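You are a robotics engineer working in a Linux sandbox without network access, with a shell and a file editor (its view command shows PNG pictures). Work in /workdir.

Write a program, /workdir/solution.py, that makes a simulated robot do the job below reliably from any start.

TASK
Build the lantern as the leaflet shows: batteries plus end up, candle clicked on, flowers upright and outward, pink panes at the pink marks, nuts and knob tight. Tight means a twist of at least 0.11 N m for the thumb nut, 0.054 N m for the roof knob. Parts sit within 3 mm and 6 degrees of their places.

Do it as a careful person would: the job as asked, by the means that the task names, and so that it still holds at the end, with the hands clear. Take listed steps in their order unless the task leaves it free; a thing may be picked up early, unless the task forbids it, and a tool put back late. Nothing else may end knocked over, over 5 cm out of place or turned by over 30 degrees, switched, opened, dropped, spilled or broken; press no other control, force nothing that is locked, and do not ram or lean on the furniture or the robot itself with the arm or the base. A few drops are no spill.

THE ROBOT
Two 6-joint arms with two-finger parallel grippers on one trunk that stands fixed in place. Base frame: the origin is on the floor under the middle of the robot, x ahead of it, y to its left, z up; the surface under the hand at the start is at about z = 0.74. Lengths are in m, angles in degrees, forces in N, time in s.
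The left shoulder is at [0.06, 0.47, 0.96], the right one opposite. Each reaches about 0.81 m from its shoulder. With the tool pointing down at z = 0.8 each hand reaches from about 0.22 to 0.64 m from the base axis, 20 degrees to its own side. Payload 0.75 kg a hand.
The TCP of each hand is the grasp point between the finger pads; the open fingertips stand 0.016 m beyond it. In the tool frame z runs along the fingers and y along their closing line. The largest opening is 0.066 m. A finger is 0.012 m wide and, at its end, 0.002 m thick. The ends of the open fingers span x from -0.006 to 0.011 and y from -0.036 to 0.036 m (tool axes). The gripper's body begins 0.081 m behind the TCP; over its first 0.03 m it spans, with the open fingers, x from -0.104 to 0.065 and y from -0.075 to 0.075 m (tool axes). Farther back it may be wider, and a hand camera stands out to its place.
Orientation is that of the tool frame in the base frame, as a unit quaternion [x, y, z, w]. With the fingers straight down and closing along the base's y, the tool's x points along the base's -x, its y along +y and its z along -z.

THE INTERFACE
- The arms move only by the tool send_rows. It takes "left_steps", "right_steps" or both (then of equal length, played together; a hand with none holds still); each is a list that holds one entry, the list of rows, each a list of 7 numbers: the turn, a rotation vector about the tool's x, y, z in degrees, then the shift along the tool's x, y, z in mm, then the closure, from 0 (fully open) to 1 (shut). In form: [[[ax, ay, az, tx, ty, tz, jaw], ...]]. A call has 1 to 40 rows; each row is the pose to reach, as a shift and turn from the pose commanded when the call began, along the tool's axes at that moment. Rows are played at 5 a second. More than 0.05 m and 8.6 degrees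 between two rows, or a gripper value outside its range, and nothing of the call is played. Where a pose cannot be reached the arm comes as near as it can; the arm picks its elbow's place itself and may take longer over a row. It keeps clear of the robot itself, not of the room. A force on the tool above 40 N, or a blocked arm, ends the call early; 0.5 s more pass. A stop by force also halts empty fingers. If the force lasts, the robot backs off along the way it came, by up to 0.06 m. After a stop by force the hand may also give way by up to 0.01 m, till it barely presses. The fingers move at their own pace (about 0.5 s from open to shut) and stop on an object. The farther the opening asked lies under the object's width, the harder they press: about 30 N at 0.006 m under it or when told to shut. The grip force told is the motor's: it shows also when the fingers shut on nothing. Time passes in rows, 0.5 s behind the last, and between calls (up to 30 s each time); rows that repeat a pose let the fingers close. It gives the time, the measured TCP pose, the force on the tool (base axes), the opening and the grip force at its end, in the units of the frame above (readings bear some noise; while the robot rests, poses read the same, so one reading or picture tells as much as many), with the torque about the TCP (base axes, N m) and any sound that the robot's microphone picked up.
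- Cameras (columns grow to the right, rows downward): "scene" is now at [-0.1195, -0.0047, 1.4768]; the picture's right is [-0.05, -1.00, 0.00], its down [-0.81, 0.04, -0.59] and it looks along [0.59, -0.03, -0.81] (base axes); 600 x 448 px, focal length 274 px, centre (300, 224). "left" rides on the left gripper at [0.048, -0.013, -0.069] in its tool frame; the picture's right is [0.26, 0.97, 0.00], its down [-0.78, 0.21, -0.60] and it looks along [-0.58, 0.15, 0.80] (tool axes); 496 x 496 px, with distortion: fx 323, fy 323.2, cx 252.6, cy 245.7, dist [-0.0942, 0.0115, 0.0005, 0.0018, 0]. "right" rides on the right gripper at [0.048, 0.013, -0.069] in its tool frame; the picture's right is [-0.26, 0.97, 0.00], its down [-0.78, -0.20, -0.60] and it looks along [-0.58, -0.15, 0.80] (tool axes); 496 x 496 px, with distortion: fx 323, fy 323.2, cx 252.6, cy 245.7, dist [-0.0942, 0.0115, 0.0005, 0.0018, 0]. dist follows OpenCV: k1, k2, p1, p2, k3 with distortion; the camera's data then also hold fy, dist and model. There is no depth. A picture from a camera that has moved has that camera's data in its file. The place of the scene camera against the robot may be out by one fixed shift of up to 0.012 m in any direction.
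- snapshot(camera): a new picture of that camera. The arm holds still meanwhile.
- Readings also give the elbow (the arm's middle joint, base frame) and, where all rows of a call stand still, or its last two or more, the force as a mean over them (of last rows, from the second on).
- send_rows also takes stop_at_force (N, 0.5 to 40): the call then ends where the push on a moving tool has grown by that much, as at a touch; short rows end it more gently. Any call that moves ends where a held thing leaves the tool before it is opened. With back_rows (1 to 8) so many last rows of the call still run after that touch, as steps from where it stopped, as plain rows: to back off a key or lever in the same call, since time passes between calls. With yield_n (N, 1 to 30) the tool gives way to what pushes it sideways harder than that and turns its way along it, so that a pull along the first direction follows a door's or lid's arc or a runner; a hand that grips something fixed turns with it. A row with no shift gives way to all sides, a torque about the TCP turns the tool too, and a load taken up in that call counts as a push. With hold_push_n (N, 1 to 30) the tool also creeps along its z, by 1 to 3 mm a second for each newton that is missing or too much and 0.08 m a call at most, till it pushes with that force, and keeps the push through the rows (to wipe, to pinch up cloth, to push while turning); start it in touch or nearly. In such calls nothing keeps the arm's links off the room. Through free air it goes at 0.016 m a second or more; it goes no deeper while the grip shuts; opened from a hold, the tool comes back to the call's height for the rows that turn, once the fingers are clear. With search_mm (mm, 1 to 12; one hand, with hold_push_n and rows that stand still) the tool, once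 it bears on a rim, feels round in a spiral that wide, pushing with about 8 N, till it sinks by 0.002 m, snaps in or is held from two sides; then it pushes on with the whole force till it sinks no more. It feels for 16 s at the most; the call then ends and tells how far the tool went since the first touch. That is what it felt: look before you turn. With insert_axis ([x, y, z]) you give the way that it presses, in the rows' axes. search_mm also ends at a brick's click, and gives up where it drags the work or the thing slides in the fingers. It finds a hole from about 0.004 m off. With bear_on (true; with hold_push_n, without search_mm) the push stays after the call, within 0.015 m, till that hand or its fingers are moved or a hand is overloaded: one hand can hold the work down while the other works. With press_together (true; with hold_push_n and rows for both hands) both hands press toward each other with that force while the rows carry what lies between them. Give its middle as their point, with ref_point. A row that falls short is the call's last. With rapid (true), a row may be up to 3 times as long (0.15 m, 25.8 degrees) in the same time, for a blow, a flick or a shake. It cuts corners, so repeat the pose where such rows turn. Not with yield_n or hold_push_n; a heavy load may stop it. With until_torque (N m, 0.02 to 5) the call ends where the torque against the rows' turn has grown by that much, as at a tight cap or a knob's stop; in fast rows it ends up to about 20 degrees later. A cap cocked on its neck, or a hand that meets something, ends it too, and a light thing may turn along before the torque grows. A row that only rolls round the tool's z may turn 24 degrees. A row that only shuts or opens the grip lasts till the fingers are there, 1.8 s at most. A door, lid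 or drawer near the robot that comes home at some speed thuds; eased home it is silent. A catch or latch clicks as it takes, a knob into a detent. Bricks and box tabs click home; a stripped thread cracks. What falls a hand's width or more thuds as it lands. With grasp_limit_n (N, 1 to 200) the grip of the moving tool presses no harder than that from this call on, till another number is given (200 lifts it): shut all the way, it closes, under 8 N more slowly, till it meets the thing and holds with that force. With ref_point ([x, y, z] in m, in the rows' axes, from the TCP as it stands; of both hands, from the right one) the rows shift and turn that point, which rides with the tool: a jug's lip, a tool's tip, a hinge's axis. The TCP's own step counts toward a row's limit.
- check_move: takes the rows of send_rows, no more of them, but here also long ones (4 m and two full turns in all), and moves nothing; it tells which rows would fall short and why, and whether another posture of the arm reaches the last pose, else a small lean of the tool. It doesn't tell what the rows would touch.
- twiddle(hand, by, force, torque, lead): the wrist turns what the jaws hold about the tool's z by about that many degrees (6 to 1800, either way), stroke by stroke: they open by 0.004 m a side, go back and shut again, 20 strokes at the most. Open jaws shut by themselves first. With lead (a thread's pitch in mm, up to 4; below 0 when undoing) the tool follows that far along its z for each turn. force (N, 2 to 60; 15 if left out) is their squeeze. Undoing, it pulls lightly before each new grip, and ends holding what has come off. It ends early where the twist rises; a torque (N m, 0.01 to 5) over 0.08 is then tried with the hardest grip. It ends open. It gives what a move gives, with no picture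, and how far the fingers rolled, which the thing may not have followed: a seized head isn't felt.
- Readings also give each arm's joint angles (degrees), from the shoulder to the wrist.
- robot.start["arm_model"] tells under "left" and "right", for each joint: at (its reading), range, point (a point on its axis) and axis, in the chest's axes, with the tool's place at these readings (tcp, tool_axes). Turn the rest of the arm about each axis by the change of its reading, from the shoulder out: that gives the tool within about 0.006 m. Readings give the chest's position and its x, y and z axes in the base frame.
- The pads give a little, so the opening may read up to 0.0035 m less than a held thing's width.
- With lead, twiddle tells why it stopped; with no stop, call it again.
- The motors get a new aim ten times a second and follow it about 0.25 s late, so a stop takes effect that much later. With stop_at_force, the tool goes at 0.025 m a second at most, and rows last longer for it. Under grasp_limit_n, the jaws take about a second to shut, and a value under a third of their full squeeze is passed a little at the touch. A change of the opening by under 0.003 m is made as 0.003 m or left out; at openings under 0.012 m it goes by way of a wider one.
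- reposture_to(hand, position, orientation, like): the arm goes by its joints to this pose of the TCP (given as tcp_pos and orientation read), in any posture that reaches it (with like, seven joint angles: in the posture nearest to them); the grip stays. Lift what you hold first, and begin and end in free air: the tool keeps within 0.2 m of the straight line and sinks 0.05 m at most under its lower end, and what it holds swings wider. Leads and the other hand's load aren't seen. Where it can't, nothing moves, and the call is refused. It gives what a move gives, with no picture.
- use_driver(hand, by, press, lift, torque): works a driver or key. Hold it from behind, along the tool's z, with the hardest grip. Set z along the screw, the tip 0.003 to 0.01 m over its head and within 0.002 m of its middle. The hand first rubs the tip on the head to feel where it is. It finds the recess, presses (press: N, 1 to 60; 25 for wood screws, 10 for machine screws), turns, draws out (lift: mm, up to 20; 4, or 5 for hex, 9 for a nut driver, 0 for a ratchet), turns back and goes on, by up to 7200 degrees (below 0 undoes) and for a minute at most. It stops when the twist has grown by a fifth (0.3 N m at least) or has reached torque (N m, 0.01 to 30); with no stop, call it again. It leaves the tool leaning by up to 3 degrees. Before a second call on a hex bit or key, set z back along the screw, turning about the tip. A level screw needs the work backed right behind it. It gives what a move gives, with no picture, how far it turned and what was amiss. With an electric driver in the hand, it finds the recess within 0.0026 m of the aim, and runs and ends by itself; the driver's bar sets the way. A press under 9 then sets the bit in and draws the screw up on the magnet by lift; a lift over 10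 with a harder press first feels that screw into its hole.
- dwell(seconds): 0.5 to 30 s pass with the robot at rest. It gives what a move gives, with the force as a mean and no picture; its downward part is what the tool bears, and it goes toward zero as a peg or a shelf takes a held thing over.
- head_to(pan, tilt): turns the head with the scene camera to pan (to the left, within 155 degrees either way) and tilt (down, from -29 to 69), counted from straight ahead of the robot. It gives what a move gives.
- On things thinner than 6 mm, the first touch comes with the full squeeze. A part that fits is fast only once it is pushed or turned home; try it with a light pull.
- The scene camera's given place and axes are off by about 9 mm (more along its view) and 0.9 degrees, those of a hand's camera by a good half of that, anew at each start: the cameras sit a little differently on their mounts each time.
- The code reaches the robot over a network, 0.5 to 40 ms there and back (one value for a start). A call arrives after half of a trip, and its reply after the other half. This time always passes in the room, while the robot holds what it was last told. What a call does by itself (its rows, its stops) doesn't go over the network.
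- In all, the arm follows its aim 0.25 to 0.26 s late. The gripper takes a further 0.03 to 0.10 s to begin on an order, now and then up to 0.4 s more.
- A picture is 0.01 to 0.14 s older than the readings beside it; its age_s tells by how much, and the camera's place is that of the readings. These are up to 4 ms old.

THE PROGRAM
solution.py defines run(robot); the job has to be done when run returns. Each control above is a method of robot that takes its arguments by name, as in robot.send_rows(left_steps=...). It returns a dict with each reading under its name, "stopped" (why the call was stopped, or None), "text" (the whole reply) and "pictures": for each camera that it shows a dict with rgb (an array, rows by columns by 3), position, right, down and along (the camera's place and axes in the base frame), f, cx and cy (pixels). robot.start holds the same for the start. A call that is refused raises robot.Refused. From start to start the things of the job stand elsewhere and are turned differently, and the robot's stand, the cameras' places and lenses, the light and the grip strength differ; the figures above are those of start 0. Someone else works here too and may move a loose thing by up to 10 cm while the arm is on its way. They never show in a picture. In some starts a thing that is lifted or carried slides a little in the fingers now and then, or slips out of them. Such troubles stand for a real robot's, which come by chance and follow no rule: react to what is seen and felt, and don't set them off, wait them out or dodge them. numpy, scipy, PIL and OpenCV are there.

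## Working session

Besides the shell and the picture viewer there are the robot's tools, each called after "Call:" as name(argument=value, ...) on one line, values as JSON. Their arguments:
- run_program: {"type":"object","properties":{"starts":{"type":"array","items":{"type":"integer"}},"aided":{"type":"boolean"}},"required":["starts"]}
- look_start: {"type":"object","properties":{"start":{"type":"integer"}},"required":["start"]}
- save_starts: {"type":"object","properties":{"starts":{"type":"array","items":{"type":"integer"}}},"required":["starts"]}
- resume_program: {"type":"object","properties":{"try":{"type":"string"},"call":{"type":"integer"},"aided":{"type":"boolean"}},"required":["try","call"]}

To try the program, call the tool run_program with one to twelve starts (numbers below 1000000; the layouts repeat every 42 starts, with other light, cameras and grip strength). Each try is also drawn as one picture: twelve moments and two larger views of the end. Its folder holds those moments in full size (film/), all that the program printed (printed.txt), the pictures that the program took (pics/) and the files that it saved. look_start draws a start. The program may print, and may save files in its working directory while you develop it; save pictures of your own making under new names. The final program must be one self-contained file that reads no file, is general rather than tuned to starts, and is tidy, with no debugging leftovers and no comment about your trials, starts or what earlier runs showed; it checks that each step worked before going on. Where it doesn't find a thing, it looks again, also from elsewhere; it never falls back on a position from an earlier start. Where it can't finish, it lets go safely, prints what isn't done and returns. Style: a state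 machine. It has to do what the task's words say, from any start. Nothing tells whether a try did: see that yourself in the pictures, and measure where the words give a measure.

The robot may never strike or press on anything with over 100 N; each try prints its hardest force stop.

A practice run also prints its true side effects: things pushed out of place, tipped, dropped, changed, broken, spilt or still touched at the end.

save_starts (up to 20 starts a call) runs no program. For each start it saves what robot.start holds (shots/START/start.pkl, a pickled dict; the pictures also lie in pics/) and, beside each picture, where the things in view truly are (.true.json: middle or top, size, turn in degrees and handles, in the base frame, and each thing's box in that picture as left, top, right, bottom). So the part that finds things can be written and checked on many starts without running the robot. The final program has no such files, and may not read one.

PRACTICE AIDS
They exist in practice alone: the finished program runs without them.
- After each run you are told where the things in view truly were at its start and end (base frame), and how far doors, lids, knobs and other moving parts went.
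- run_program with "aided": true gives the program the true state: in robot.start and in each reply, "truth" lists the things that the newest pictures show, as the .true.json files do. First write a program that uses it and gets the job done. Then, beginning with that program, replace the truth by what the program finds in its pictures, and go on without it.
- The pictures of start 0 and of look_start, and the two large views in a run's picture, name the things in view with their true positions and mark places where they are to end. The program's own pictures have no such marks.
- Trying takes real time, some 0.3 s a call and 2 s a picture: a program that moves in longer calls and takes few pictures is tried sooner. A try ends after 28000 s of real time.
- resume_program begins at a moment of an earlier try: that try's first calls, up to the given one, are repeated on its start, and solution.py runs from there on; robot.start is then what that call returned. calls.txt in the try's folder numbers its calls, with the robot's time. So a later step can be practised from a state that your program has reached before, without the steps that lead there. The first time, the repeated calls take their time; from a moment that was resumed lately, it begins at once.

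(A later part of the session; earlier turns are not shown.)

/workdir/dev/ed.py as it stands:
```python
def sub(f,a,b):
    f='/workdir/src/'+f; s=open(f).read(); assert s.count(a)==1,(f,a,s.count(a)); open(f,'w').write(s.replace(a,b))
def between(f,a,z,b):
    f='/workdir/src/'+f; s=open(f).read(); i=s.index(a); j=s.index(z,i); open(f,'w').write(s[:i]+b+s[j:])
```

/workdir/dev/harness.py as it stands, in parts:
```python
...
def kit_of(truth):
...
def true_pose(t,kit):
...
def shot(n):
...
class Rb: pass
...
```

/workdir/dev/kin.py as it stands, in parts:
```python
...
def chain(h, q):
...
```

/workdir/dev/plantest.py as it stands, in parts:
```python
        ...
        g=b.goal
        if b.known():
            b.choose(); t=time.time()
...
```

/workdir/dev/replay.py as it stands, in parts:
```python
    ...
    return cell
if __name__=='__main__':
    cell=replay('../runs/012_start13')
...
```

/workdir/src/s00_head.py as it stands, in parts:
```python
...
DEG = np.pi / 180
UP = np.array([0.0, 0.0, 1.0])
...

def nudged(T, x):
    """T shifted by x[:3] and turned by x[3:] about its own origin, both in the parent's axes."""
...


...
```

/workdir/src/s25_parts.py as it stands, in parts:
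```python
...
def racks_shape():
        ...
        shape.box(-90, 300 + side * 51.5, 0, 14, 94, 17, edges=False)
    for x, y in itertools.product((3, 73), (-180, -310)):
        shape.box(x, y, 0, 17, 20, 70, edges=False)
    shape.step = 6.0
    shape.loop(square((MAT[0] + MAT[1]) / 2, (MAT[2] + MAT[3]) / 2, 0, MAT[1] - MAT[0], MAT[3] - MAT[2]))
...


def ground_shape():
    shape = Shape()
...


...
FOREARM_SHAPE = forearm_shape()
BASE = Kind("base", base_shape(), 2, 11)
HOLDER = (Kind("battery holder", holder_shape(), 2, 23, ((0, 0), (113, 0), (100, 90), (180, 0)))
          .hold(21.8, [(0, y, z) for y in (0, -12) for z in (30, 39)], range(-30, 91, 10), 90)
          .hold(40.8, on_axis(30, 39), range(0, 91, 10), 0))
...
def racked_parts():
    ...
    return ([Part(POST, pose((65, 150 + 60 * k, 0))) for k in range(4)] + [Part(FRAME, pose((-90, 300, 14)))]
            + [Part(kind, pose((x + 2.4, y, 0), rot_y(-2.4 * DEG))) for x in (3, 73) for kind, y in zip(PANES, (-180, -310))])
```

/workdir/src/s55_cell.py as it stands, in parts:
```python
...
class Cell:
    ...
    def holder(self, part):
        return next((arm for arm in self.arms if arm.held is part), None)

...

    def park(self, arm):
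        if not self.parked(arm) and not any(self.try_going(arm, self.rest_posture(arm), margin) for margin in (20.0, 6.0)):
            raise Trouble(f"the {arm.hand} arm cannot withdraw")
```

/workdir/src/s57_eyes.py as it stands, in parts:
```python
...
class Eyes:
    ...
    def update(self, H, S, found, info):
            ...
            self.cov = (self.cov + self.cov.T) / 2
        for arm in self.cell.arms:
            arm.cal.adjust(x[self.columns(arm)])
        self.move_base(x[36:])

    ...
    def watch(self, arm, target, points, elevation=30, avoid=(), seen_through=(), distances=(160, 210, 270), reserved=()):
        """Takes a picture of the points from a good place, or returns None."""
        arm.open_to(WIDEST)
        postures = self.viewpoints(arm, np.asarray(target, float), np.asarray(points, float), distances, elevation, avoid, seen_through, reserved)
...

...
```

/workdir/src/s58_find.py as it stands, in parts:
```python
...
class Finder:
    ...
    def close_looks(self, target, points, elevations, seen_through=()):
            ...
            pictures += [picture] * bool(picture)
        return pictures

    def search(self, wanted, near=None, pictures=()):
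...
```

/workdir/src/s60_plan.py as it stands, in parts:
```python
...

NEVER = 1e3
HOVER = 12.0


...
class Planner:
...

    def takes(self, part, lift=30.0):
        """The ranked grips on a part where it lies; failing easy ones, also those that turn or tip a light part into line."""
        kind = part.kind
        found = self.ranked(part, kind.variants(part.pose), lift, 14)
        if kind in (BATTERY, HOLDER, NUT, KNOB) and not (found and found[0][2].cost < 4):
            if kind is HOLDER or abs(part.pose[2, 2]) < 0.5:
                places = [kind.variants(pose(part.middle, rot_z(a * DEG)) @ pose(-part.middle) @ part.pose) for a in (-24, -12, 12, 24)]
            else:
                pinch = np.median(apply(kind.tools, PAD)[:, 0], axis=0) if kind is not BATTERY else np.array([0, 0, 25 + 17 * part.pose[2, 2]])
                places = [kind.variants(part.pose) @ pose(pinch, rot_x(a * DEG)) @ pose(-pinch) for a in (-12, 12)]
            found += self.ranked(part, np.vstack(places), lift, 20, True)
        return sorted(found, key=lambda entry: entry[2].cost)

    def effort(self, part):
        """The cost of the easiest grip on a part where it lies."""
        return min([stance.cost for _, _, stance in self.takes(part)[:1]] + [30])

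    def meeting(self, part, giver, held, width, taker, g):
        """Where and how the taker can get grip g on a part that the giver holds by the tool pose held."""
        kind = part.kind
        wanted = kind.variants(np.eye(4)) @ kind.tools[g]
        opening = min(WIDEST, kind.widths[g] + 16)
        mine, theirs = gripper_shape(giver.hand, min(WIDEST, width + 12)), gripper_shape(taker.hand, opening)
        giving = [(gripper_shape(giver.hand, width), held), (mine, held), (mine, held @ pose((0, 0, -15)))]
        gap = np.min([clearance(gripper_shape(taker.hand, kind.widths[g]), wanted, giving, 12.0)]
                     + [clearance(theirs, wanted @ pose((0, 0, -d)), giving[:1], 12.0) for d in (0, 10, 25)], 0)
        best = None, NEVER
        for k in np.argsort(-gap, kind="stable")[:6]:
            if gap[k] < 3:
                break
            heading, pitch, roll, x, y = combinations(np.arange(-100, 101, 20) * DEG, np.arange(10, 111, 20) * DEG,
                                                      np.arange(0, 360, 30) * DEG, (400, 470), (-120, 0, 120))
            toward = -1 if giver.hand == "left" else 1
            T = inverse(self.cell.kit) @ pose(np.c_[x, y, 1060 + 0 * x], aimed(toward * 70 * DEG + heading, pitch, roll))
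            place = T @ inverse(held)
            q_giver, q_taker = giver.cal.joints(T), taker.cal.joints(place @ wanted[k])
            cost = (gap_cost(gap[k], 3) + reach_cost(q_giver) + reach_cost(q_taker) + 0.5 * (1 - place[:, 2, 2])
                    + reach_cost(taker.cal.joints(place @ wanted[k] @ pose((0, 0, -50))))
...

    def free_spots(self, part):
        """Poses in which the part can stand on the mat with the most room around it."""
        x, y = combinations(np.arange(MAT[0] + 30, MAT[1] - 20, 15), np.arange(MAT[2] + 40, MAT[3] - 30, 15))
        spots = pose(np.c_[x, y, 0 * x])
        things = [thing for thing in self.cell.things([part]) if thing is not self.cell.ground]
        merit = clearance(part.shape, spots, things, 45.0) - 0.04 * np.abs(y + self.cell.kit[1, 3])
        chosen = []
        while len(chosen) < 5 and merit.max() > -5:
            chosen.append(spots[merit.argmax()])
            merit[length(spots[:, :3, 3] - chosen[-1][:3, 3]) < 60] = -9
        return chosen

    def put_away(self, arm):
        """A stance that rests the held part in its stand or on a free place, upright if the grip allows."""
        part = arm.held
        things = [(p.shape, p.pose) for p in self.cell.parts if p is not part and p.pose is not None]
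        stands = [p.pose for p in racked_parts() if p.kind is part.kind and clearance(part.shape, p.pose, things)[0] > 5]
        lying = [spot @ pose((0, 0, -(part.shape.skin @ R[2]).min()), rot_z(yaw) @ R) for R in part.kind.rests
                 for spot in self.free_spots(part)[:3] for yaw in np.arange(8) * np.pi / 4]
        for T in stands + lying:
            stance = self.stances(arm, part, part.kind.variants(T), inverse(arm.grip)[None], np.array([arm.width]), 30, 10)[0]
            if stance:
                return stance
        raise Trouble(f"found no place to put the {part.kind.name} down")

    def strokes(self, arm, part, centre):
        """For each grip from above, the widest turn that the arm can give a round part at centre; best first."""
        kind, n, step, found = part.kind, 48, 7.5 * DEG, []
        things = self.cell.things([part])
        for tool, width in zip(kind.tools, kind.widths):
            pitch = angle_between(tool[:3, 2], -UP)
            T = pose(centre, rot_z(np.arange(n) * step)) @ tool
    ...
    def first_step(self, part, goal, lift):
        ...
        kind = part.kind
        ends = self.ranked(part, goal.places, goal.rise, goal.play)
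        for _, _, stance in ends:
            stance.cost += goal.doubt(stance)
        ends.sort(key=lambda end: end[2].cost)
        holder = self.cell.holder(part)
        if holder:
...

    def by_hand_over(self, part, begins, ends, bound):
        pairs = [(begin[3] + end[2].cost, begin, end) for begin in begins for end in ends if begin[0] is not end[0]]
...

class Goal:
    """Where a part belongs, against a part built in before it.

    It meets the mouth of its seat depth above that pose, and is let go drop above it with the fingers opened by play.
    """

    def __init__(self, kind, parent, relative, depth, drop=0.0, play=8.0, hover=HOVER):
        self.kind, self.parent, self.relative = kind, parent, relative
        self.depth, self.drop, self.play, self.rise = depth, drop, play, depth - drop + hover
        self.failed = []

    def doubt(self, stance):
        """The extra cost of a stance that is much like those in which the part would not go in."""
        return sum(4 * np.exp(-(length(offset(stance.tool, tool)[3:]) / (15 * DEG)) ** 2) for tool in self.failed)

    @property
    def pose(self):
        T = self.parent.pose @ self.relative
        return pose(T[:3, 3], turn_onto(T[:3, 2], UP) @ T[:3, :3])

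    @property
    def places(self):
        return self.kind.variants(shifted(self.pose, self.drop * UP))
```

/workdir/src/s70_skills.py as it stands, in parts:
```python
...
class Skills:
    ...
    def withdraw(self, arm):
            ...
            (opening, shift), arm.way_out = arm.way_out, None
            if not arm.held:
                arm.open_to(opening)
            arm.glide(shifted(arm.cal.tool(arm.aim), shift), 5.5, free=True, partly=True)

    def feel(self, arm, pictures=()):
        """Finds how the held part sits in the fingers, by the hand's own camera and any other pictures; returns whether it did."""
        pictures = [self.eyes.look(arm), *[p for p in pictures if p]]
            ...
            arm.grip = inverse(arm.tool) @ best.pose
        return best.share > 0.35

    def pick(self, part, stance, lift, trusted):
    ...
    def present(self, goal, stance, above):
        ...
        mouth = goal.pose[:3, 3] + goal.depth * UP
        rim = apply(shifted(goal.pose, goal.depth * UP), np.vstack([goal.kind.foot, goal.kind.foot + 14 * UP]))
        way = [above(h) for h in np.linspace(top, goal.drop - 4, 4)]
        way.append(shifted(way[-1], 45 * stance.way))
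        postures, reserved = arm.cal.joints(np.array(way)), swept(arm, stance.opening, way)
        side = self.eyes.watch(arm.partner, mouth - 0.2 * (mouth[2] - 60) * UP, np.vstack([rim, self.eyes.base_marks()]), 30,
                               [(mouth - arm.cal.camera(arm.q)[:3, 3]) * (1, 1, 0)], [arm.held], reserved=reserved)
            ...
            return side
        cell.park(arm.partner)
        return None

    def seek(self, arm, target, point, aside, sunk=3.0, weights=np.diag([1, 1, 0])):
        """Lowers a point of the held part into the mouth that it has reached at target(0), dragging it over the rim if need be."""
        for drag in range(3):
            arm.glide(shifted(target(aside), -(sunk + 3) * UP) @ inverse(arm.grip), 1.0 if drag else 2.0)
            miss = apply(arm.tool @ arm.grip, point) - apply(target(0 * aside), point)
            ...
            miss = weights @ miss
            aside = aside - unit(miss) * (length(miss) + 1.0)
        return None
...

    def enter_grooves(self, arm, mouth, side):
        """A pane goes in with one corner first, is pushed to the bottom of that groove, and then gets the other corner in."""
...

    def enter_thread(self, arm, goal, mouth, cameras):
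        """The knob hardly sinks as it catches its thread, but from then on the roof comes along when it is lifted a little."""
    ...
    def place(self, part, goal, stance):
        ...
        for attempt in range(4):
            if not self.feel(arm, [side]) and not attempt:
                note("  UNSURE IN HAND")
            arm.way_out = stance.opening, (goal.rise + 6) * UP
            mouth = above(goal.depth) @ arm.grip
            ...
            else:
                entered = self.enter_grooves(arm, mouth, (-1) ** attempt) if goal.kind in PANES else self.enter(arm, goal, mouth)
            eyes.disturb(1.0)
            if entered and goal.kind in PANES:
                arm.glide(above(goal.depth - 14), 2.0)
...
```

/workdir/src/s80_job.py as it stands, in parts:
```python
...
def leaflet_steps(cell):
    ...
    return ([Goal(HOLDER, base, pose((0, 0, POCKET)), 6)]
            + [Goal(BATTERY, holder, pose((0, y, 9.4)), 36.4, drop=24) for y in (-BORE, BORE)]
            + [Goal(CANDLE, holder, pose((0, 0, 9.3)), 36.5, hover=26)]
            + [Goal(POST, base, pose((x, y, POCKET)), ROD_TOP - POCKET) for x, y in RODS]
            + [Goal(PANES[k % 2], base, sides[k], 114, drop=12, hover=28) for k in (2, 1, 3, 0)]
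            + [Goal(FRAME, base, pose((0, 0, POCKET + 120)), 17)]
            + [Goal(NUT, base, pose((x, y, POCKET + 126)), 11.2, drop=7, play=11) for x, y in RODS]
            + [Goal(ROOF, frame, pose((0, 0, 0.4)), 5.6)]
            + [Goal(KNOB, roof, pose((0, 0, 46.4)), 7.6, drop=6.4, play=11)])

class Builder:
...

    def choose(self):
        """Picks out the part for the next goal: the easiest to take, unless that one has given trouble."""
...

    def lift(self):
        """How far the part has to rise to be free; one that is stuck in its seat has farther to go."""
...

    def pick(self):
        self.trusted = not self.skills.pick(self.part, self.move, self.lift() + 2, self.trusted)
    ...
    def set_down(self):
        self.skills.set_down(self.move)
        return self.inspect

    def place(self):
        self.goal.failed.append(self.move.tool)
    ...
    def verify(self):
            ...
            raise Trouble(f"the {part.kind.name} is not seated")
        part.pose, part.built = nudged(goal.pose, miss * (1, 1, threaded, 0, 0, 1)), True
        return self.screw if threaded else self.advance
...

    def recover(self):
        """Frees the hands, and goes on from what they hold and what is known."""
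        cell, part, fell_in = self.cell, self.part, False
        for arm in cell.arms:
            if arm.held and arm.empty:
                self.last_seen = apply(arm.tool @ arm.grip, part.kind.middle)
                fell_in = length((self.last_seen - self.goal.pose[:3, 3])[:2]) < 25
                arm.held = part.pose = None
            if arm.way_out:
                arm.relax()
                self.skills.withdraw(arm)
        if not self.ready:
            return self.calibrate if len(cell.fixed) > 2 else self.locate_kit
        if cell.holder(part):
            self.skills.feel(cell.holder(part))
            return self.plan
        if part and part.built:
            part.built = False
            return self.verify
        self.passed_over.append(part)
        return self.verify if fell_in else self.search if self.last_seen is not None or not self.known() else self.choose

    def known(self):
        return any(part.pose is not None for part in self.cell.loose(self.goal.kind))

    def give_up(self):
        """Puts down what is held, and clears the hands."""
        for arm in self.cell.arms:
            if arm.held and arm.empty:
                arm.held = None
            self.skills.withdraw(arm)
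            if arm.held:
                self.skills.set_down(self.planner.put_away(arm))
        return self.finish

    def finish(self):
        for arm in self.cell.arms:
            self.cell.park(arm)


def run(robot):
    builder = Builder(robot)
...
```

```bash
cd /workdir/dev; cp -r ../src src_bak2; cat > t.py <<'E'
from ed import *
# ---- parts
sub('s25_parts.py','''    for x, y in itertools.product((3, 73), (-180, -310)):
        shape.box(x, y, 0, 17, 20, 70, edges=False)
''','''    for x, y in STANDS:
        shape.box(x, y, 0, 15.5, 21, 69.5, edges=False)
''')
sub('s25_parts.py','''MAT = (''','''STANDS = [(5.0, -180.0), (5.0, -310.0), (75.0, -180.0), (75.0, -310.0)]
MAT = (''')
sub('s25_parts.py','''def ground_shape():''','''def stand_shape():
    """Two bars with a slot for a pane between them."""
    shape = Shape(2.0)
    for side in (-1, 1):
        shape.box(side * 6.5, 0, 0, 16, 8.7, 70.3)
    return shape


def ground_shape():''')
sub('s25_parts.py','''BASE = Kind("base", base_shape(), 2, 11)
''','''BASE = Kind("base", base_shape(), 2, 11)
STAND = Kind("stand", stand_shape(), 2, 8)
''')
sub('s25_parts.py','''[Part(kind, pose((x + 2.4, y, 0), rot_y(-2.4 * DEG))) for x in (3, 73) for kind, y in zip(PANES, (-180, -310))])''',
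'''[Part(kind, pose((x + 0.4, y, 0), rot_y(-2.4 * DEG))) for kind, (x, y) in zip(PANES * 2, STANDS)])''')
# ---- cell
sub('s55_cell.py','''        return next((arm for arm in self.arms if arm.held is part), None)''','''        return next((arm for arm in self.arms if part and arm.held is part), None)''')
open('/workdir/src/s55_cell.py','a').write('#END')
between('s55_cell.py','    def park(self, arm):','#END','''    def park(self, arm):
        """Brings an arm to rest; one that finds no way out is first raised a little."""
        for margin, rise in ((20.0, 0), (6.0, 0), (6.0, 40)):
            if rise:
                arm.glide(shifted(arm.tool, rise * UP), 4.0, partly=True)
            if self.parked(arm) or self.try_going(arm, self.rest_posture(arm), margin):
                return
        raise Trouble(f"the {arm.hand} arm cannot withdraw")
''')
sub('s55_cell.py','#END','')
# ---- eyes
sub('s57_eyes.py','''        """Takes a picture of the points from a good place, or returns None."""
''','''        """Takes a picture of the points from a good place, if the hand is free and finds one."""
        if arm.held:
            return None
''')
sub('s58_find.py','''            cell.park(arm.partner)
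            picture = self.eyes.watch''','''            if not arm.held:
                cell.park(arm.partner)
            picture = self.eyes.watch''')
# ---- planner
sub('s60_plan.py','''NEVER = 1e3
HOVER = 12.0
''','''NEVER = 1e3
''')
sub('s60_plan.py','''        for arm in self.cell.arms:
            for g, stance in enumerate(''','''        for arm in [arm for arm in self.cell.arms if arm.held in (None, part)]:
            for g, stance in enumerate(''')
between('s60_plan.py','    def takes(self','    def meeting(','''    def takes(self, part, lift=30.0):
        """The ranked grips on a part where it lies; failing easy ones, also those that turn or tip a light part into line."""
        kind, T = part.kind, part.pose
        found = self.ranked(part, kind.variants(T), lift, 14)
        if kind in (BATTERY, HOLDER, NUT, KNOB) and not (found and found[0][2].cost < 4):
            if kind is HOLDER or abs(T[2, 2]) < 0.5:
                places = [kind.variants(about(part.middle, rot_z(a * DEG)) @ T) for a in (-24, -12, 12, 24)]
            else:
                pinch = (25 + 17 * T[2, 2] if kind is BATTERY else 10) * UP
                places = [kind.variants(T) @ about(pinch, rot_x(a * DEG)) for a in (-12, 12)]
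            found += self.ranked(part, np.vstack(places), lift, 20, True)
        return sorted(found, key=lambda entry: entry[2].cost)

    def effort(self, part):
        """The cost of the easiest grip on a part where it lies."""
        return min([stance.cost for _, _, stance in self.takes(part)[:1]] + [30])

    def errands(self, part):
        """What has to be done first if posts or a pane bar the way to a part.

        Posts are stood aside. A pane stands only in its slot, so the other hand keeps it while the part itself is moved.
        """
        cell, everything = self.cell, self.cell.parts
        near = [p for p in cell.loose(POST, *PANES) if p.pose is not None and p is not part]
        near = sorted(near, key=lambda p: length(p.middle - part.middle))[:2]
        least, errands = self.effort(part), []
        for group in [[p] for p in near] + [near] * all(p.kind is POST for p in near):
            if least > 6 and group:
                cell.parts = [p for p in everything if p not in group]
                takes, cell.parts = self.takes(part), everything
                if takes and takes[0][2].cost + 2.5 * len(group) < least:
                    least, pane = takes[0][2].cost + 2.5 * len(group), group[0]
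                    errands = ([Errand(post, "aside") for post in group] if pane.kind is POST else
                               [Errand(pane, "keep", takes[0][0].partner), Errand(part, "aside"), Errand(pane, "back")])
        return errands

''')
between('s60_plan.py','    def free_spots(self','    def strokes(','''    def free_spots(self, part):
        """Poses in which the part can stand on the mat with the most room around it; tall parts and low ones are kept apart."""
        cell = self.cell
        x, y = combinations(np.arange(MAT[0] + 30, MAT[1] - 20, 15), np.arange(MAT[2] + 40, MAT[3] - 30, 15))
        spots = pose(np.c_[x, y, 0 * x])
        shunned = [cell.base] + cell.loose(HOLDER, BATTERY, CANDLE) if part.kind is POST else cell.loose(POST, *PANES)
        apart = np.min([np.hypot(x - p.middle[0], y - p.middle[1]) for p in shunned if p.pose is not None] + [0 * x + 220], 0)
        room = clearance(part.shape, spots, [thing for thing in cell.things([part]) if thing is not cell.ground], 45.0)
        merit = np.where(room > 8, room + 0.2 * apart - 0.04 * np.abs(y + cell.kit[1, 3]), -NEVER)
        chosen = []
        while len(chosen) < 5 and merit.max() > -NEVER:
            chosen.append(spots[merit.argmax()])
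            merit[length(spots[:, :3, 3] - chosen[-1][:3, 3]) < 60] = -NEVER
        return chosen

    def put_away(self, arm):
        """A stance that rests the held part on a free place, upright if the grip allows."""
        part, best = arm.held, None
        for R, spot, yaw in itertools.product(part.kind.rests, self.free_spots(part), np.arange(8) * np.pi / 4):
            T = spot @ pose(R=rot_z(yaw) @ R) @ pose(-part.kind.middle)
            places = part.kind.variants(shifted(T, -apply(T, part.shape.skin)[:, 2].min() * UP))
            stance = self.stances(arm, part, places, inverse(arm.grip)[None], np.array([arm.width]), 30, 10)[0]
            if stance and (not best or stance.cost < best.cost - 0.5):
                best = stance
            if best and best.cost < 2:
                break
        if not best:
            raise Trouble(f"found no place to put the {part.kind.name} down")
        return best

''')
sub('s60_plan.py','''        ends = self.ranked(part, goal.places, goal.rise, goal.play)
        for _, _, stance in ends:''','''        ends = self.ranked(part, goal.places, goal.rise, goal.play)
        while goal.drops[1:] and not (ends and ends[0][2].cost < 3.5):
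            goal.drops = goal.drops[1:]
            ends = self.ranked(part, goal.places, goal.rise, goal.play)
        for _, _, stance in ends:''')
sub('s60_plan.py','''    def by_hand_over(self, part, begins, ends, bound):''','''    def errand_step(self, errand):
        """The next move for a part that is to go aside or to be kept."""
        part, holder = errand.part, self.cell.holder(errand.part)
        if errand.done or (holder and holder is errand.keeper):
            return "advance", None
        if holder and not errand.keeper:
            return "set_down", self.put_away(holder)
        if holder:
            ends = [(errand.keeper, g, Stance(*[None] * 6, cost)) for g, cost in enumerate(part.kind.costs)]
            chains = self.by_hand_over(part, [(holder, inverse(holder.grip), holder.width, 0.0, None, None)], ends, NEVER)
            moves = [move for _, move, _ in sorted(chains, key=lambda chain: chain[0])]
        else:
            moves = [("pick", stance) for _, _, stance in self.takes(part)]
        if not moves:
            raise Trouble(f"found no way to move the {part.kind.name} aside")
        return moves[0]

    def by_hand_over(self, part, begins, ends, bound):''')
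open('/workdir/src/s60_plan.py','a').write('#END')
between('s60_plan.py','class Goal:','#END','''class Goal:
    """Where a part belongs, against a part built in before it.

    It meets the mouth of its seat depth above that pose. It is let go, with the fingers opened by play,
    at the lowest of the heights drops that the hand can come down to.
    """

    def __init__(self, kind, parent, relative, depth, drops=(0.0,), play=8.0, hover=12.0):
        self.kind, self.parent, self.relative = kind, parent, relative
        self.depth, self.drops, self.play, self.hover = depth, drops, play, hover
        self.part = self.task = None
        self.failed, self.detours = [], 0

    def doubt(self, stance):
        """The extra cost of a stance that is much like those in which the part would not go in."""
        return sum(4 * np.exp(-(length(offset(stance.tool, tool)[3:]) / (15 * DEG)) ** 2) for tool in self.failed)

    @property
    def drop(self):
        return self.drops[0]

    @property
    def rise(self):
        return self.depth - self.drop + self.hover

    @property
    def pose(self):
        T = self.parent.pose @ self.relative
        return pose(T[:3, 3], turn_onto(T[:3, 2], UP) @ T[:3, :3])

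    @property
    def places(self):
        return self.kind.variants(shifted(self.pose, self.drop * UP))


class Errand(Goal):
    """A task that makes way for a goal: to stand a part "aside", to "keep" it in a hand, or to put it "back" in its stand."""

    def __init__(self, part, task, keeper=None):
        x, y = min(STANDS, key=lambda stand: length(part.middle[:2] - stand))
        super().__init__(part.kind, Part(STAND, pose((x, y, 0))), np.eye(4), 16, hover=28)
        self.part, self.task, self.keeper, self.done = part, task, keeper, False
''')
sub('s60_plan.py','#END','')
sub('s00_head.py','''def nudged(T, x):''','''def about(point, R):
    """The motion that turns by R about a point."""
    return pose(point, R) @ pose(-point)


def nudged(T, x):''')
# ---- skills
between('s70_skills.py','    def enter_grooves(','    def enter_thread(','''    def enter_grooves(self, arm, mouth, side, span):
        """A pane goes in with one corner first, is pushed to the bottom of that groove, and then gets the other corner in."""
        first, second = np.array([0, -side * span / 2, 0]), np.array([0, side * span / 2, 0])
        normal, along = mouth[:3, 0], side * mouth[:3, 1]
        weights = np.outer(normal, normal) + 0.3 * np.outer(along, along)
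        leaning = shifted(mouth @ about(first, rot_x(side * 6 * DEG)), 1.5 * along)
        aside = self.align(arm, leaning, first, [16, 4])
        aside = self.seek(arm, lambda d: shifted(leaning, d), first, aside, 3.0, weights)
        if aside is None:
            return False
        arm.glide(shifted(leaning, aside - 4 * along - 6 * UP) @ inverse(arm.grip), 1.5)
        level = shifted(mouth @ about(second, rot_x(side * 2 * DEG)), aside - 2 * along)

        def swung(d):
            return shifted(level @ about(first, rot_z(-side * (d @ normal) / span)), (d @ along) * along)

        return self.seek(arm, swung, second, np.zeros(3), 3.0, weights) is not None

''')
sub('s70_skills.py','''        for drag in range(3):
''','''        for drag in range(4):
''')
sub('s70_skills.py','''(length(miss) + 1.0)''','''(length(miss) + 1.0 + 0.4 * drag)''')
sub('s70_skills.py','''            if not self.feel(arm, [side]) and not attempt:
                note("  UNSURE IN HAND")
''','''            pictures = self.feel(arm, [side])
            if goal.parent.kind is STAND:
                goal.parent.pose = eyes.measure(goal.parent, pictures, goal.parent.pose, spread((1.2, 1.2, 0.5), 0.3)).pose
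                note("  stand", show(offset(goal.parent.pose, np.eye(4))))
''')
sub('s70_skills.py','''            else:
                entered = self.enter_grooves(arm, mouth, (-1) ** attempt) if goal.kind in PANES else self.enter(arm, goal, mouth)
''','''            elif goal.kind in PANES:
                entered = self.enter_grooves(arm, mouth, (-1) ** attempt, 70 if goal.parent.kind is STAND else 87)
            else:
                entered = self.enter(arm, goal, mouth)
''')
sub('s70_skills.py','''and any other pictures; returns whether it did."""''','''and any other pictures; returns all these."""''')
sub('s70_skills.py','''        return best.share > 0.35
''','''        return pictures
''')
sub('s70_skills.py','''        rim = apply(shifted(goal.pose, goal.depth * UP), np.vstack([goal.kind.foot, goal.kind.foot + 14 * UP]))
''','''        marks = apply(shifted(goal.pose, goal.depth * UP), np.vstack([goal.kind.foot, goal.kind.foot + 14 * UP]))
        if goal.parent.kind is not STAND:
            marks = np.vstack([marks, self.eyes.base_marks()])
''')
sub('s70_skills.py','''np.vstack([rim, self.eyes.base_marks()]), 30,''','''marks, 30,''')
# ---- job
sub('s80_job.py','36.4, drop=24)','36.4, drops=(24,))')
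sub('s80_job.py','114, drop=12, hover=28)','114, drops=(24, 36, 48), hover=24)')
sub('s80_job.py','11.2, drop=7, play','11.2, drops=(7,), play')
sub('s80_job.py','7.6, drop=6.4, play','7.6, drops=(6.4,), play')
between('s80_job.py','    def choose(self):','    def lift(self):','''    def candidates(self):
        """The parts that would do for the next goal and whose place is known."""
        return [part for part in self.cell.loose(self.goal.kind) if part.pose is not None and self.goal.part in (None, part)]

    def choose(self):
        """Picks out the part for the next goal: the easiest to take, unless that one has given trouble."""
        if not self.goals:
            return self.finish
        parts = self.candidates()
        if not parts:
            raise Trouble(f"found no {self.goal.kind.name}")
        self.part = min(parts, key=lambda part: 4 * self.passed_over.count(part) + self.planner.effort(part)) if parts[1:] else parts[0]
        return self.plan if self.cell.holder(self.part) else self.inspect

    def inspect(self):
        before = self.part.middle
        pictures = self.finder.inspect(self.part)
        if self.part.pose is None:
            self.pictures, self.last_seen = pictures, before
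            raise Trouble(f"the {self.part.kind.name} is not where it was")
        self.trusted = self.trusted and length(self.part.middle - before) < 2.5
        return self.plan

    def plan(self):
        """Decides on the next move, or on errands that must come first."""
        part, goal = self.part, self.goal
        self.regrips += 1
        if self.regrips > 12:
            self.regrips = 0
            raise Trouble(f"gets no fit grip on the {part.kind.name}")
        if part.kind in (HOLDER, BATTERY, CANDLE) and not (goal.task or self.cell.holder(part)) and goal.detours < 3:
            errands = self.planner.errands(part)
            if errands:
                note("  errands", [(errand.kind.name, errand.task) for errand in errands])
                goal.detours += 1
                self.goals[:0] = errands
                return self.choose
        name, self.move = self.planner.errand_step(goal) if goal.task in ("aside", "keep") else self.planner.first_step(part, goal, self.lift())
        note("  chain", *(() if goal.task in ("aside", "keep") else (self.planner.chain[0], self.planner.chain[1][0])), self.move.arm.hand if name not in ("hand_over", "advance") else "")
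        return getattr(self, name)

''')
sub('s80_job.py','''        self.skills.set_down(self.move)
        return self.inspect
''','''        self.skills.set_down(self.move)
        self.goal.done = True
        return self.inspect
''')
sub('s80_job.py','''miss * (1, 1, threaded, 0, 0, 1)), True''','''miss * (1, 1, threaded, 0, 0, 1)), not goal.task''')
between('s80_job.py','    def recover(self):','def run(robot):','''    def recover(self):
        """Frees the hands, and goes on from what they hold and what is known."""
        cell, part, fell_in = self.cell, self.part, False
        for arm in cell.arms:
            if arm.held and arm.empty:
                self.last_seen = apply(arm.tool @ arm.grip, arm.held.kind.middle)
                fell_in = length((self.last_seen - self.goal.pose[:3, 3])[:2]) < 25
                arm.held.pose = None
                arm.held = None
            if arm.way_out:
                arm.relax()
                self.skills.withdraw(arm)
        if not self.ready:
            return self.calibrate if len(cell.fixed) > 2 else self.locate_kit
        if not self.goals:
            return self.finish
        if cell.holder(part):
            self.skills.feel(cell.holder(part))
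            return self.plan
        if part and part.built:
            part.built = False
            return self.verify
        self.passed_over.append(part)
        if part and part.pose is None and (fell_in or (self.goal.failed and self.troubles % 3 == 2)):
            return self.verify
        return self.search if self.last_seen is not None or not self.candidates() else self.choose

    def give_up(self):
        """Puts down what is held, if there is a safe place for it, and clears the hands."""
        for arm in self.cell.arms:
            if arm.held and arm.empty:
                arm.held = None
            self.skills.withdraw(arm)
        for arm in self.cell.arms:
            if arm.held:
                self.skills.set_down(self.planner.put_away(arm))
        return self.finish

    def finish(self):
        for arm in sorted(self.cell.arms, key=lambda arm: -self.cell.room(arm, arm.q[None], 100.0)[0]):
            self.cell.park(arm)


''')
E
python t.py; sed -i 's/b.known()/b.candidates()/' plantest.py; cat ../src/s20_shape.py | sed -n 1,142p
```

```text
from s10_kinematics import *


# ---------------------------------------------------------------- shapes

def square(x, y, z, dx, dy):
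    return np.array([(x + i * dx / 2, y + j * dy / 2, z) for i, j in ((-1, -1), (1, -1), (1, 1), (-1, 1))], float)


def ring(x, y, z, r, n):
    a = np.linspace(0, 2 * np.pi, n, endpoint=False)
    return np.c_[x + r * np.cos(a), y + r * np.sin(a), z + 0 * a]


def cuboid(xs, ys, zs):
    return np.array(list(itertools.product(xs, ys, zs)), float)


class Shape:
    """A rigid thing as convex solids (to hide and to hit), and edges and coloured patches (to be seen)."""

    def __init__(self, step=2.0, colour=None):
        self.step, self.colour = step, colour
        self.solids, self.rounds, self.patches = [], [], []
        self.points, self.tangents = np.zeros((0, 3)), np.zeros((0, 3))
        self.skin = np.zeros((0, 3), np.float32)

    def solid(self, corners, spacing=5.0):
        """Adds a convex solid; points along its sharp ridges join the skin that may touch other things."""
        corners = np.asarray(corners, float)
        hull = ConvexHull(corners)
        planes = np.unique(hull.equations.round(5), axis=0)
        skin = [corners]
        for face, others, normal in zip(hull.simplices, hull.neighbors, hull.equations[:, :3]):
            for k, other in enumerate(others):
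                a, b = sorted(np.delete(face, k))
                if normal @ hull.equations[other, :3] < 0.99:
                    n = int(length(corners[a] - corners[b]) / spacing)
                    skin.append(np.linspace(corners[a], corners[b], n + 2)[1:-1])
        skin = np.unique(np.vstack(skin).round(2), axis=0).astype(np.float32)
        middle = (corners.min(0) + corners.max(0)) / 2
        self.solids.append((planes.astype(np.float32), skin, middle, length(corners - middle).max()))
        self.skin = np.vstack([self.skin, skin])
        if self.colour:
            a, b, c = corners[hull.simplices].transpose(1, 0, 2)
            areas = length(np.cross(b - a, c - a))[:, None] * hull.equations[:, :3]
            self.patches.append((self.colour, (a + b + c) / 3, areas))

    def edge(self, points, tangents):
        self.points = np.vstack([self.points, points])
        self.tangents = np.vstack([self.tangents, tangents])

    def line(self, a, b):
        a, b = np.asarray(a, float), np.asarray(b, float)
        n = max(2, round(length(b - a) / self.step))
        self.edge(np.linspace(a, b, n + 2)[1:-1], np.tile(unit(b - a), (n, 1)))

    def loop(self, corners):
        for a, b in zip(corners, np.roll(corners, -1, axis=0)):
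            self.line(a, b)

    def circle(self, x, y, z, r):
        points = ring(x, y, z, r, max(12, int(2 * np.pi * r / self.step)))
        self.edge(points, np.cross(UP, points - (x, y, z)) / r)

    def box(self, x, y, z0, z1, dx, dy, edges=True):
        low, high = square(x, y, z0, dx, dy), square(x, y, z1, dx, dy)
        self.solid(np.vstack([low, high]))
        if edges:
            self.loop(low)
            self.loop(high)
            for a, b in zip(low, high):
                self.line(a, b)

    def barrel(self, x, y, z0, z1, r0, r1=None, rims=(True, True), outline=True):
        r1 = r0 if r1 is None else r1
        n = 6 if max(r0, r1) < 5 else 10 if max(r0, r1) < 15 else 16
        self.solid(np.vstack([ring(x, y, z0, r0, n), ring(x, y, z1, r1, n)]), 8.0)
        for show, r, z in zip(rims, (r0, r1), (z0, z1)):
            if show:
                self.circle(x, y, z, r)
        if outline:
            self.rounds.append((x, y, z0, z1, r0, r1))

    def edges_from(self, eye):
        """All edge samples, with the outlines of round solids as seen from eye."""
        points, tangents = [self.points], [self.tangents]
        for x, y, z0, z1, r0, r1 in self.rounds:
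            d = np.hypot(eye[0] - x, eye[1] - y)
            r_eye = r0 + (r1 - r0) * (eye[2] - z0) / (z1 - z0)
            if abs(r_eye) >= d:
                continue
            n = max(2, int(np.hypot(z1 - z0, r1 - r0) / self.step))
            for side in (-1, 1):
                a = np.arctan2(eye[1] - y, eye[0] - x) + side * np.arccos(r_eye / d)
                low, high = (np.array([x + r * np.cos(a), y + r * np.sin(a), z]) for r, z in ((r0, z0), (r1, z1)))
                points.append(np.linspace(low, high, n + 2)[1:-1])
                tangents.append(np.tile(unit(high - low), (n, 1)))
        return np.vstack(points), np.vstack(tangents)

    def hides(self, eye, points, slack=0.15):
        """Which points lie behind one of the solids, but for one that houses the eye; all in the shape's frame."""
        hidden = np.zeros(len(points), bool)
        rays = points - eye
        sights = unit(rays)
        for planes, _, middle, radius in self.solids:
            d = middle - eye
            near = np.flatnonzero(~hidden & (d @ d - np.maximum(sights @ d, 0) ** 2 < (radius + 2) ** 2))
            start = planes[:, :3] @ eye + planes[:, 3] + slack
            if len(near) and start.max() > 12:
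                rate = rays[near] @ planes[:, :3].T
                t = -start / np.where(np.abs(rate) < 1e-9, 1e-9, rate)
                hidden[near] = np.maximum(np.where(rate < 0, t, 0).max(1), 0) < np.minimum(np.where(rate >= 0, t, 1).min(1), 1)
        return hidden


def depth_of(points, planes, T):
    """For each pose in T: how near the points, moved by it, come to the convex solid with these planes."""
    moved = (planes @ T).astype(np.float32)
    return (moved[..., :3] @ points.T + moved[..., 3:]).max(1).min(1)


def clearance(shape, poses, things, enough=25.0):
    """The least gap between the shape, at each of the poses, and the things [(shape, pose)]; at most enough."""
    poses = np.reshape(poses, (-1, 4, 4))
    gap = np.full(len(poses), enough)
    middles = apply(poses, np.array([s[2] for s in shape.solids]))
    radii = np.array([s[3] for s in shape.solids])
    for other, place in things:
        theirs = apply(place, np.array([s[2] for s in other.solids]))
        rough = length(middles[:, :, None] - theirs) - radii[:, None] - np.array([s[3] for s in other.solids])
        if rough.min() >= enough:
            continue
        T = inverse(place) @ poses
        back = inverse(T)
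        for i, j in zip(*np.nonzero(rough.min(0) < enough)):
            mine, solid = shape.solids[i], other.solids[j]
            k = np.flatnonzero((rough[:, i, j] < gap) & (gap > -1))
            k = k[(apply(T[k], mine[2])[:, 0] @ solid[0][:, :3].T + solid[0][:, 3]).max(1) - mine[3] < gap[k]]
            if len(k):
                gap[k] = np.minimum.reduce([gap[k], depth_of(mine[1], solid[0], T[k]), depth_of(solid[1], mine[0], back[k])])
    return gap
```

```bash
cd /workdir/dev; cat > t.py <<'E'
from ed import *
open('/workdir/src/s60_plan.py','a').write('#END')
between('s60_plan.py','class Errand(Goal):','#END','''class Errand:
    """A part that must make way: it is to be stood aside or, if an arm is named, to be kept in that hand."""

    def __init__(self, part, keeper=None):
        self.part, self.kind, self.keeper, self.done = part, part.kind, keeper, False
''')
sub('s60_plan.py','#END','')
sub('s60_plan.py','''play=8.0, hover=12.0):
        self.kind, self.parent, self.relative = kind, parent, relative
''','''play=8.0, hover=12.0, part=None):
        self.kind, self.parent, self.relative, self.part = kind, parent, relative, part
''')
sub('s60_plan.py','''        self.part = self.task = None
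''','')
sub('s60_plan.py','''    """Where a part belongs, against a part built in before it.
''','''    """Where any part of a kind, or a certain part, belongs against a parent.
''')
between('s60_plan.py','    def errands(self','    def meeting(','''    def errands(self, part):
        """What has to be done first if posts or a pane bar the way to a part.

        Posts are stood aside. A pane stands only in its slot, so the other hand keeps it while the part itself is moved.
        """
        cell, everything = self.cell, self.cell.parts
        near = sorted((p for p in cell.loose(POST, *PANES) if p.pose is not None), key=lambda p: length(p.middle - part.middle))[:2]
        least, blockers, taker = self.effort(part), [], None
        for group in [[p] for p in near] + [near] * all(p.kind is POST for p in near):
            if least > 6 and group:
                cell.parts = [p for p in everything if p not in group]
                takes, cell.parts = self.takes(part), everything
                if takes and takes[0][2].cost + 2.5 * len(group) < least:
                    least, blockers, taker = takes[0][2].cost + 2.5 * len(group), group, takes[0][0]
        if all(p.kind is POST for p in blockers):
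            return [Errand(post) for post in blockers]
        pane = blockers[0]
        stand = Part(STAND, pose((*min(STANDS, key=lambda stand: length(pane.middle[:2] - stand)), 0)))
        return [Errand(pane, taker.partner), Errand(part), Goal(pane.kind, stand, np.eye(4), 16, hover=28, part=pane)]

''')
between('s60_plan.py','    def put_away(self','            stance = self.stances(arm, part, places, inverse','''    def resting_places(self, part):
        """Poses in which a part can be left: a pane in a free stand, anything else on the mat, upright ones first."""
        panes = [p for p in self.cell.loose(*PANES) if p.pose is not None and p is not part]
        for stand in STANDS if part.kind in PANES else ():
            if all(length(pane.middle[:2] - stand) > 20 for pane in panes):
                yield pose((*stand, 0))
        for R, spot, yaw in itertools.product(part.kind.rests or [np.eye(3)], self.free_spots(part), np.arange(8) * np.pi / 4):
            T = spot @ pose(R=rot_z(yaw) @ R) @ pose(-part.kind.middle)
            yield shifted(T, -apply(T, part.shape.skin)[:, 2].min() * UP)

    def put_away(self, arm):
        """An easy stance that rests the held part."""
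        part, best = arm.held, None
        for T in self.resting_places(part):
''')
sub('s60_plan.py','''stance = self.stances(arm, part, places, inverse(arm.grip)[None]''','''stance = self.stances(arm, part, part.kind.variants(T), inverse(arm.grip)[None]''')
between('s80_job.py','    def plan(self):','    def pick(self):','''    def plan(self):
        """Decides on the next move, or on errands that must come first."""
        part, goal = self.part, self.goal
        self.regrips += 1
        if self.regrips > 12:
            self.regrips = 0
            raise Trouble(f"gets no fit grip on the {part.kind.name}")
        if isinstance(goal, Errand):
            name, self.move = self.planner.errand_step(goal)
            return getattr(self, name)
        if part.kind in (HOLDER, BATTERY, CANDLE) and not self.cell.holder(part) and goal.detours < 3:
            self.goals[:0] = self.planner.errands(part)
            if self.goal is not goal:
                note("  errands", [errand.kind.name for errand in self.goals[:self.goals.index(goal)]])
                goal.detours += 1
                return self.choose
        name, self.move = self.planner.first_step(part, goal, self.lift())
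        note("  chain", self.planner.chain[0], self.planner.chain[1][0], self.move.arm.hand if name != "hand_over" else "", goal.drop)
        return getattr(self, name)

    def over_seat(self, point, within):
        return isinstance(self.goal, Goal) and length((point - self.goal.pose[:3, 3])[:2]) < within

    def lift(self):
        """How far the part has to rise to be free; one that is stuck in its seat has farther to go."""
        point = self.part.pose[:3, 3]
        return max(30.0, self.goal.pose[2, 3] + self.goal.depth + 10 - point[2]) if self.over_seat(point, 10) else 30.0

''')
sub('s80_job.py','''        self.goal.done = True
''','''        if isinstance(self.goal, Errand):
            self.goal.done = True
''')
sub('s80_job.py',''', not goal.task''',''', goal.parent.kind is not STAND''')
sub('s80_job.py','''fell_in = length((self.last_seen - self.goal.pose[:3, 3])[:2]) < 25''','''fell_in = self.over_seat(self.last_seen, 25)''')
sub('s80_job.py','''        if part and part.pose is None and (fell_in or (self.goal.failed and self.troubles % 3 == 2)):
''','''        tried = isinstance(self.goal, Goal) and self.goal.failed
        if part and part.pose is None and (fell_in or (tried and self.troubles % 3 == 2)):
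''')
E
python t.py
cat > plantest.py <<'E'
from harness import *
import s80_job
def layout(n):
    st,T=shot(n); rb=Rb(); rb.start=st; rb.n=0; b=Builder(rb); cell=b.cell; kit=kit_of(T); sc=Picture(st['pictures']['scene']); find_kit(sc)
    cell.lay_out(pose(kit),find_leaflet(sc))
    for a in cell.arms: a.q=a.aim=cell.rest_posture(a)
    for t in T:
        k=KINDS[t['name']]; p=next((p for p in cell.lost() if p.kind is k),None)
        if p:
            p.pose=true_pose(t,kit); c=np.array(t['centre'])*1e3-kit
            if 3<t['tilt']<60:
                h=np.pi if c[0]<-195 else 0 if c[0]>125 else np.sign(c[1])*np.pi/2; R=rot_z(h)@rot_y(t['tilt']*DEG)@rot_z(-h)@p.pose[:3,:3]; p.pose=pose(c-R[:,2]*t['size'][2]*500,R)
    return b
def hold(part,st):
    a=st.arm; a.partner.held=None if a.partner.held is part else a.partner.held
    a.held,a.width,a.gap,a.grip=part,st.width,st.width,inverse(st.tool)@st.part_pose
def simulate(b,last=99):
    cell=b.cell; out=[]; s80_job.note=lambda *a:None; state=b.choose; word=''; n=0
    while b.goals and n<last:
        t=time.time(); name=state.__name__
        try:
            if name=='choose':
                word=b.goal.kind.name[-4:]+':'
                if not b.candidates(): p=cell.loose(b.goal.kind)[0]; p.pose,p.built=b.goal.pose,True; b.advance(); continue
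                state=state()
            elif name=='inspect': state=b.plan
            elif name=='plan':
                state=state()
                if state.__name__=='pick' and isinstance(b.goal,Goal): word+=f'{b.planner.chain[0]:.1f}'
            elif name=='pick': hold(b.part,b.move); word+=b.move.arm.hand[0].upper()+(f'({b.move.cost:.0f})' if b.move.cost>4 else ''); state=b.plan
            elif name=='hand_over': hold(b.part,b.move[1]); word+='h'; state=b.plan
            elif name=='set_down':
                b.part.pose=b.move.part_pose; b.move.arm.held=None; word+=f's{b.part.middle.round().astype(int).tolist()}'.replace(' ',''); b.goal.done=True; state=b.plan
            elif name=='place':
                b.part.pose=b.goal.pose; b.part.built=b.goal.parent.kind is not STAND; b.move.arm.held=None; word+=(f'p({b.move.cost:.0f})' if b.move.cost>3.5 else '')+(f'd{b.goal.drop}' if b.goal.drop>24 else ''); state=b.advance
            elif name=='advance': out.append(word); n+=1; state=state()
        except Trouble as e:
            word+=f'FAIL{b.part.middle.round()}{e}'; out.append(word); n+=1
            for a in cell.arms: a.held=None
            if isinstance(b.goal,Goal): b.part.pose,b.part.built=b.goal.pose,True
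            state=b.advance()
        if time.time()-t>6: word+=f'<{time.time()-t:.0f}s>'
    return out
if __name__=='__main__':
  for n in map(int,sys.argv[1:]):
    b=layout(n); t0=time.time(); out=simulate(b)
    print(n,' '.join(out),f'{time.time()-t0:.0f}s',flush=True)
E
(python plantest.py 2 9 12 25 30 | grep -v leaflet) > /tmp/a.txt & (python plantest.py 33 38 39 40 41 3| grep -v leaflet) > /tmp/b.txt; wait; cat /tmp/a.txt /tmp/b.txt
```

```text
2 lder:6.6Rh tery:7.0Rh post:Ls[-160,-125,60] tery:2.7L ndle:5.8Rh post:1.1L post:2.5L post:0.6L post:1.1L pane:6.5Rh pane:0.6R pane:2.0R pane:0.5R rame:1.0L  nut:2.4R  nut:1.6R roof:0.4L 11s
9 lder:8.1Rh tery:1.4R pane:Rh tery:R(7)s[-175,-125,25] pane:h tery:1.8R ndle:1.3R post:2.4L post:6.8Lh post:0.7L post:1.8L pane:8.0Rh pane:1.2R pane:3.7R pane:1.2R rame:1.3L  nut:2.6L  nut:3.3R roof:0.5L 10s
12 lder:3.2R post:Ls[-25,145,60] tery:1.5L pane:Rh tery:R(4)s[-175,-275,24] pane:h tery:6.1Rh ndle:1.2R post:0.9L post:2.5L post:0.6L post:1.1L pane:6.5Rh pane:0.6R pane:2.0R pane:0.6R rame:1.0L  nut:2.2L  nut:1.9R roof:0.4L 10s
25 lder:7.7Rh tery:0.7L tery:9.4L(6)p(4) ndle:1.2R post:1.4L post:2.8L post:0.6L post:1.1L pane:6.5Rh pane:0.6R pane:2.0R pane:0.5R rame:1.0L  nut:2.3R  nut:1.9R roof:0.4L 9s
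30 lder:6.6Rh tery:2.8R post:Ls[-175,-95,60] tery:3.6L ndle:2.8R post:0.9L post:2.5L post:0.6L post:1.1L pane:6.5Rh pane:0.6R pane:2.0R pane:0.5R rame:1.0L  nut:2.3R  nut:1.9R roof:0.4L 9s
33 lder:1.9R tery:0.7R tery:12.9R(7)h ndle:5.7Rh post:2.1L post:5.7Lh post:0.7L post:2.8L pane:2.1R pane:0.4R pane:1.0R pane:0.4R rame:1.3L  nut:1.9R  nut:1.6R roof:0.5L 11s
38 lder:4.1L tery:1.6L post:Ls[-25,175,60] tery:5.6L ndle:1.3R post:2.0L post:7.1Lh post:0.7L post:1.8L pane:8.0Rh pane:1.2R pane:3.7R pane:1.0R rame:1.3L  nut:2.8R  nut:2.3R roof:0.5L 7s
39 lder:3.3R tery:1.0R post:Ls[-25,175,60] tery:1.7L ndle:1.2R post:0.9L post:2.5L post:0.6L post:1.1L pane:6.5Rh pane:0.6R pane:2.0R pane:0.5R rame:1.0L  nut:2.2L  nut:1.4R roof:0.4L 8s
40 pane:Rh lder:Rs[-175,-260,23] pane:h lder:4.0R tery:1.4R tery:1.5L ndle:1.3R post:2.4L post:6.8Lh post:0.7L post:1.8L pane:8.0Rh pane:1.2R pane:3.9R pane:1.0R rame:1.3L  nut:2.7L  nut:1.9R roof:0.5L 8s
41 lder:5.8Rp(5) tery:3.1L post:Ls[-175,85,60] post:Ls[-175,190,60] tery:4.7L ndle:1.3R post:2.4L post:1.2R post:0.8L post:3.2L pane:14.1Rhh pane:0.6R pane:1.7R pane:0.7R rame:2.3L  nut:2.2R  nut:1.5R roof:0.7L 7s
3 lder:5.8Rp(5) tery:1.0R tery:1.0R ndle:1.5R post:8.5Lh post:6.3Lh post:0.8L post:5.5Lh pane:14.1Rhh pane:0.6R pane:1.7R pane:0.7R rame:2.3L  nut:2.9R  nut:1.5R roof:0.6R 8s
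```

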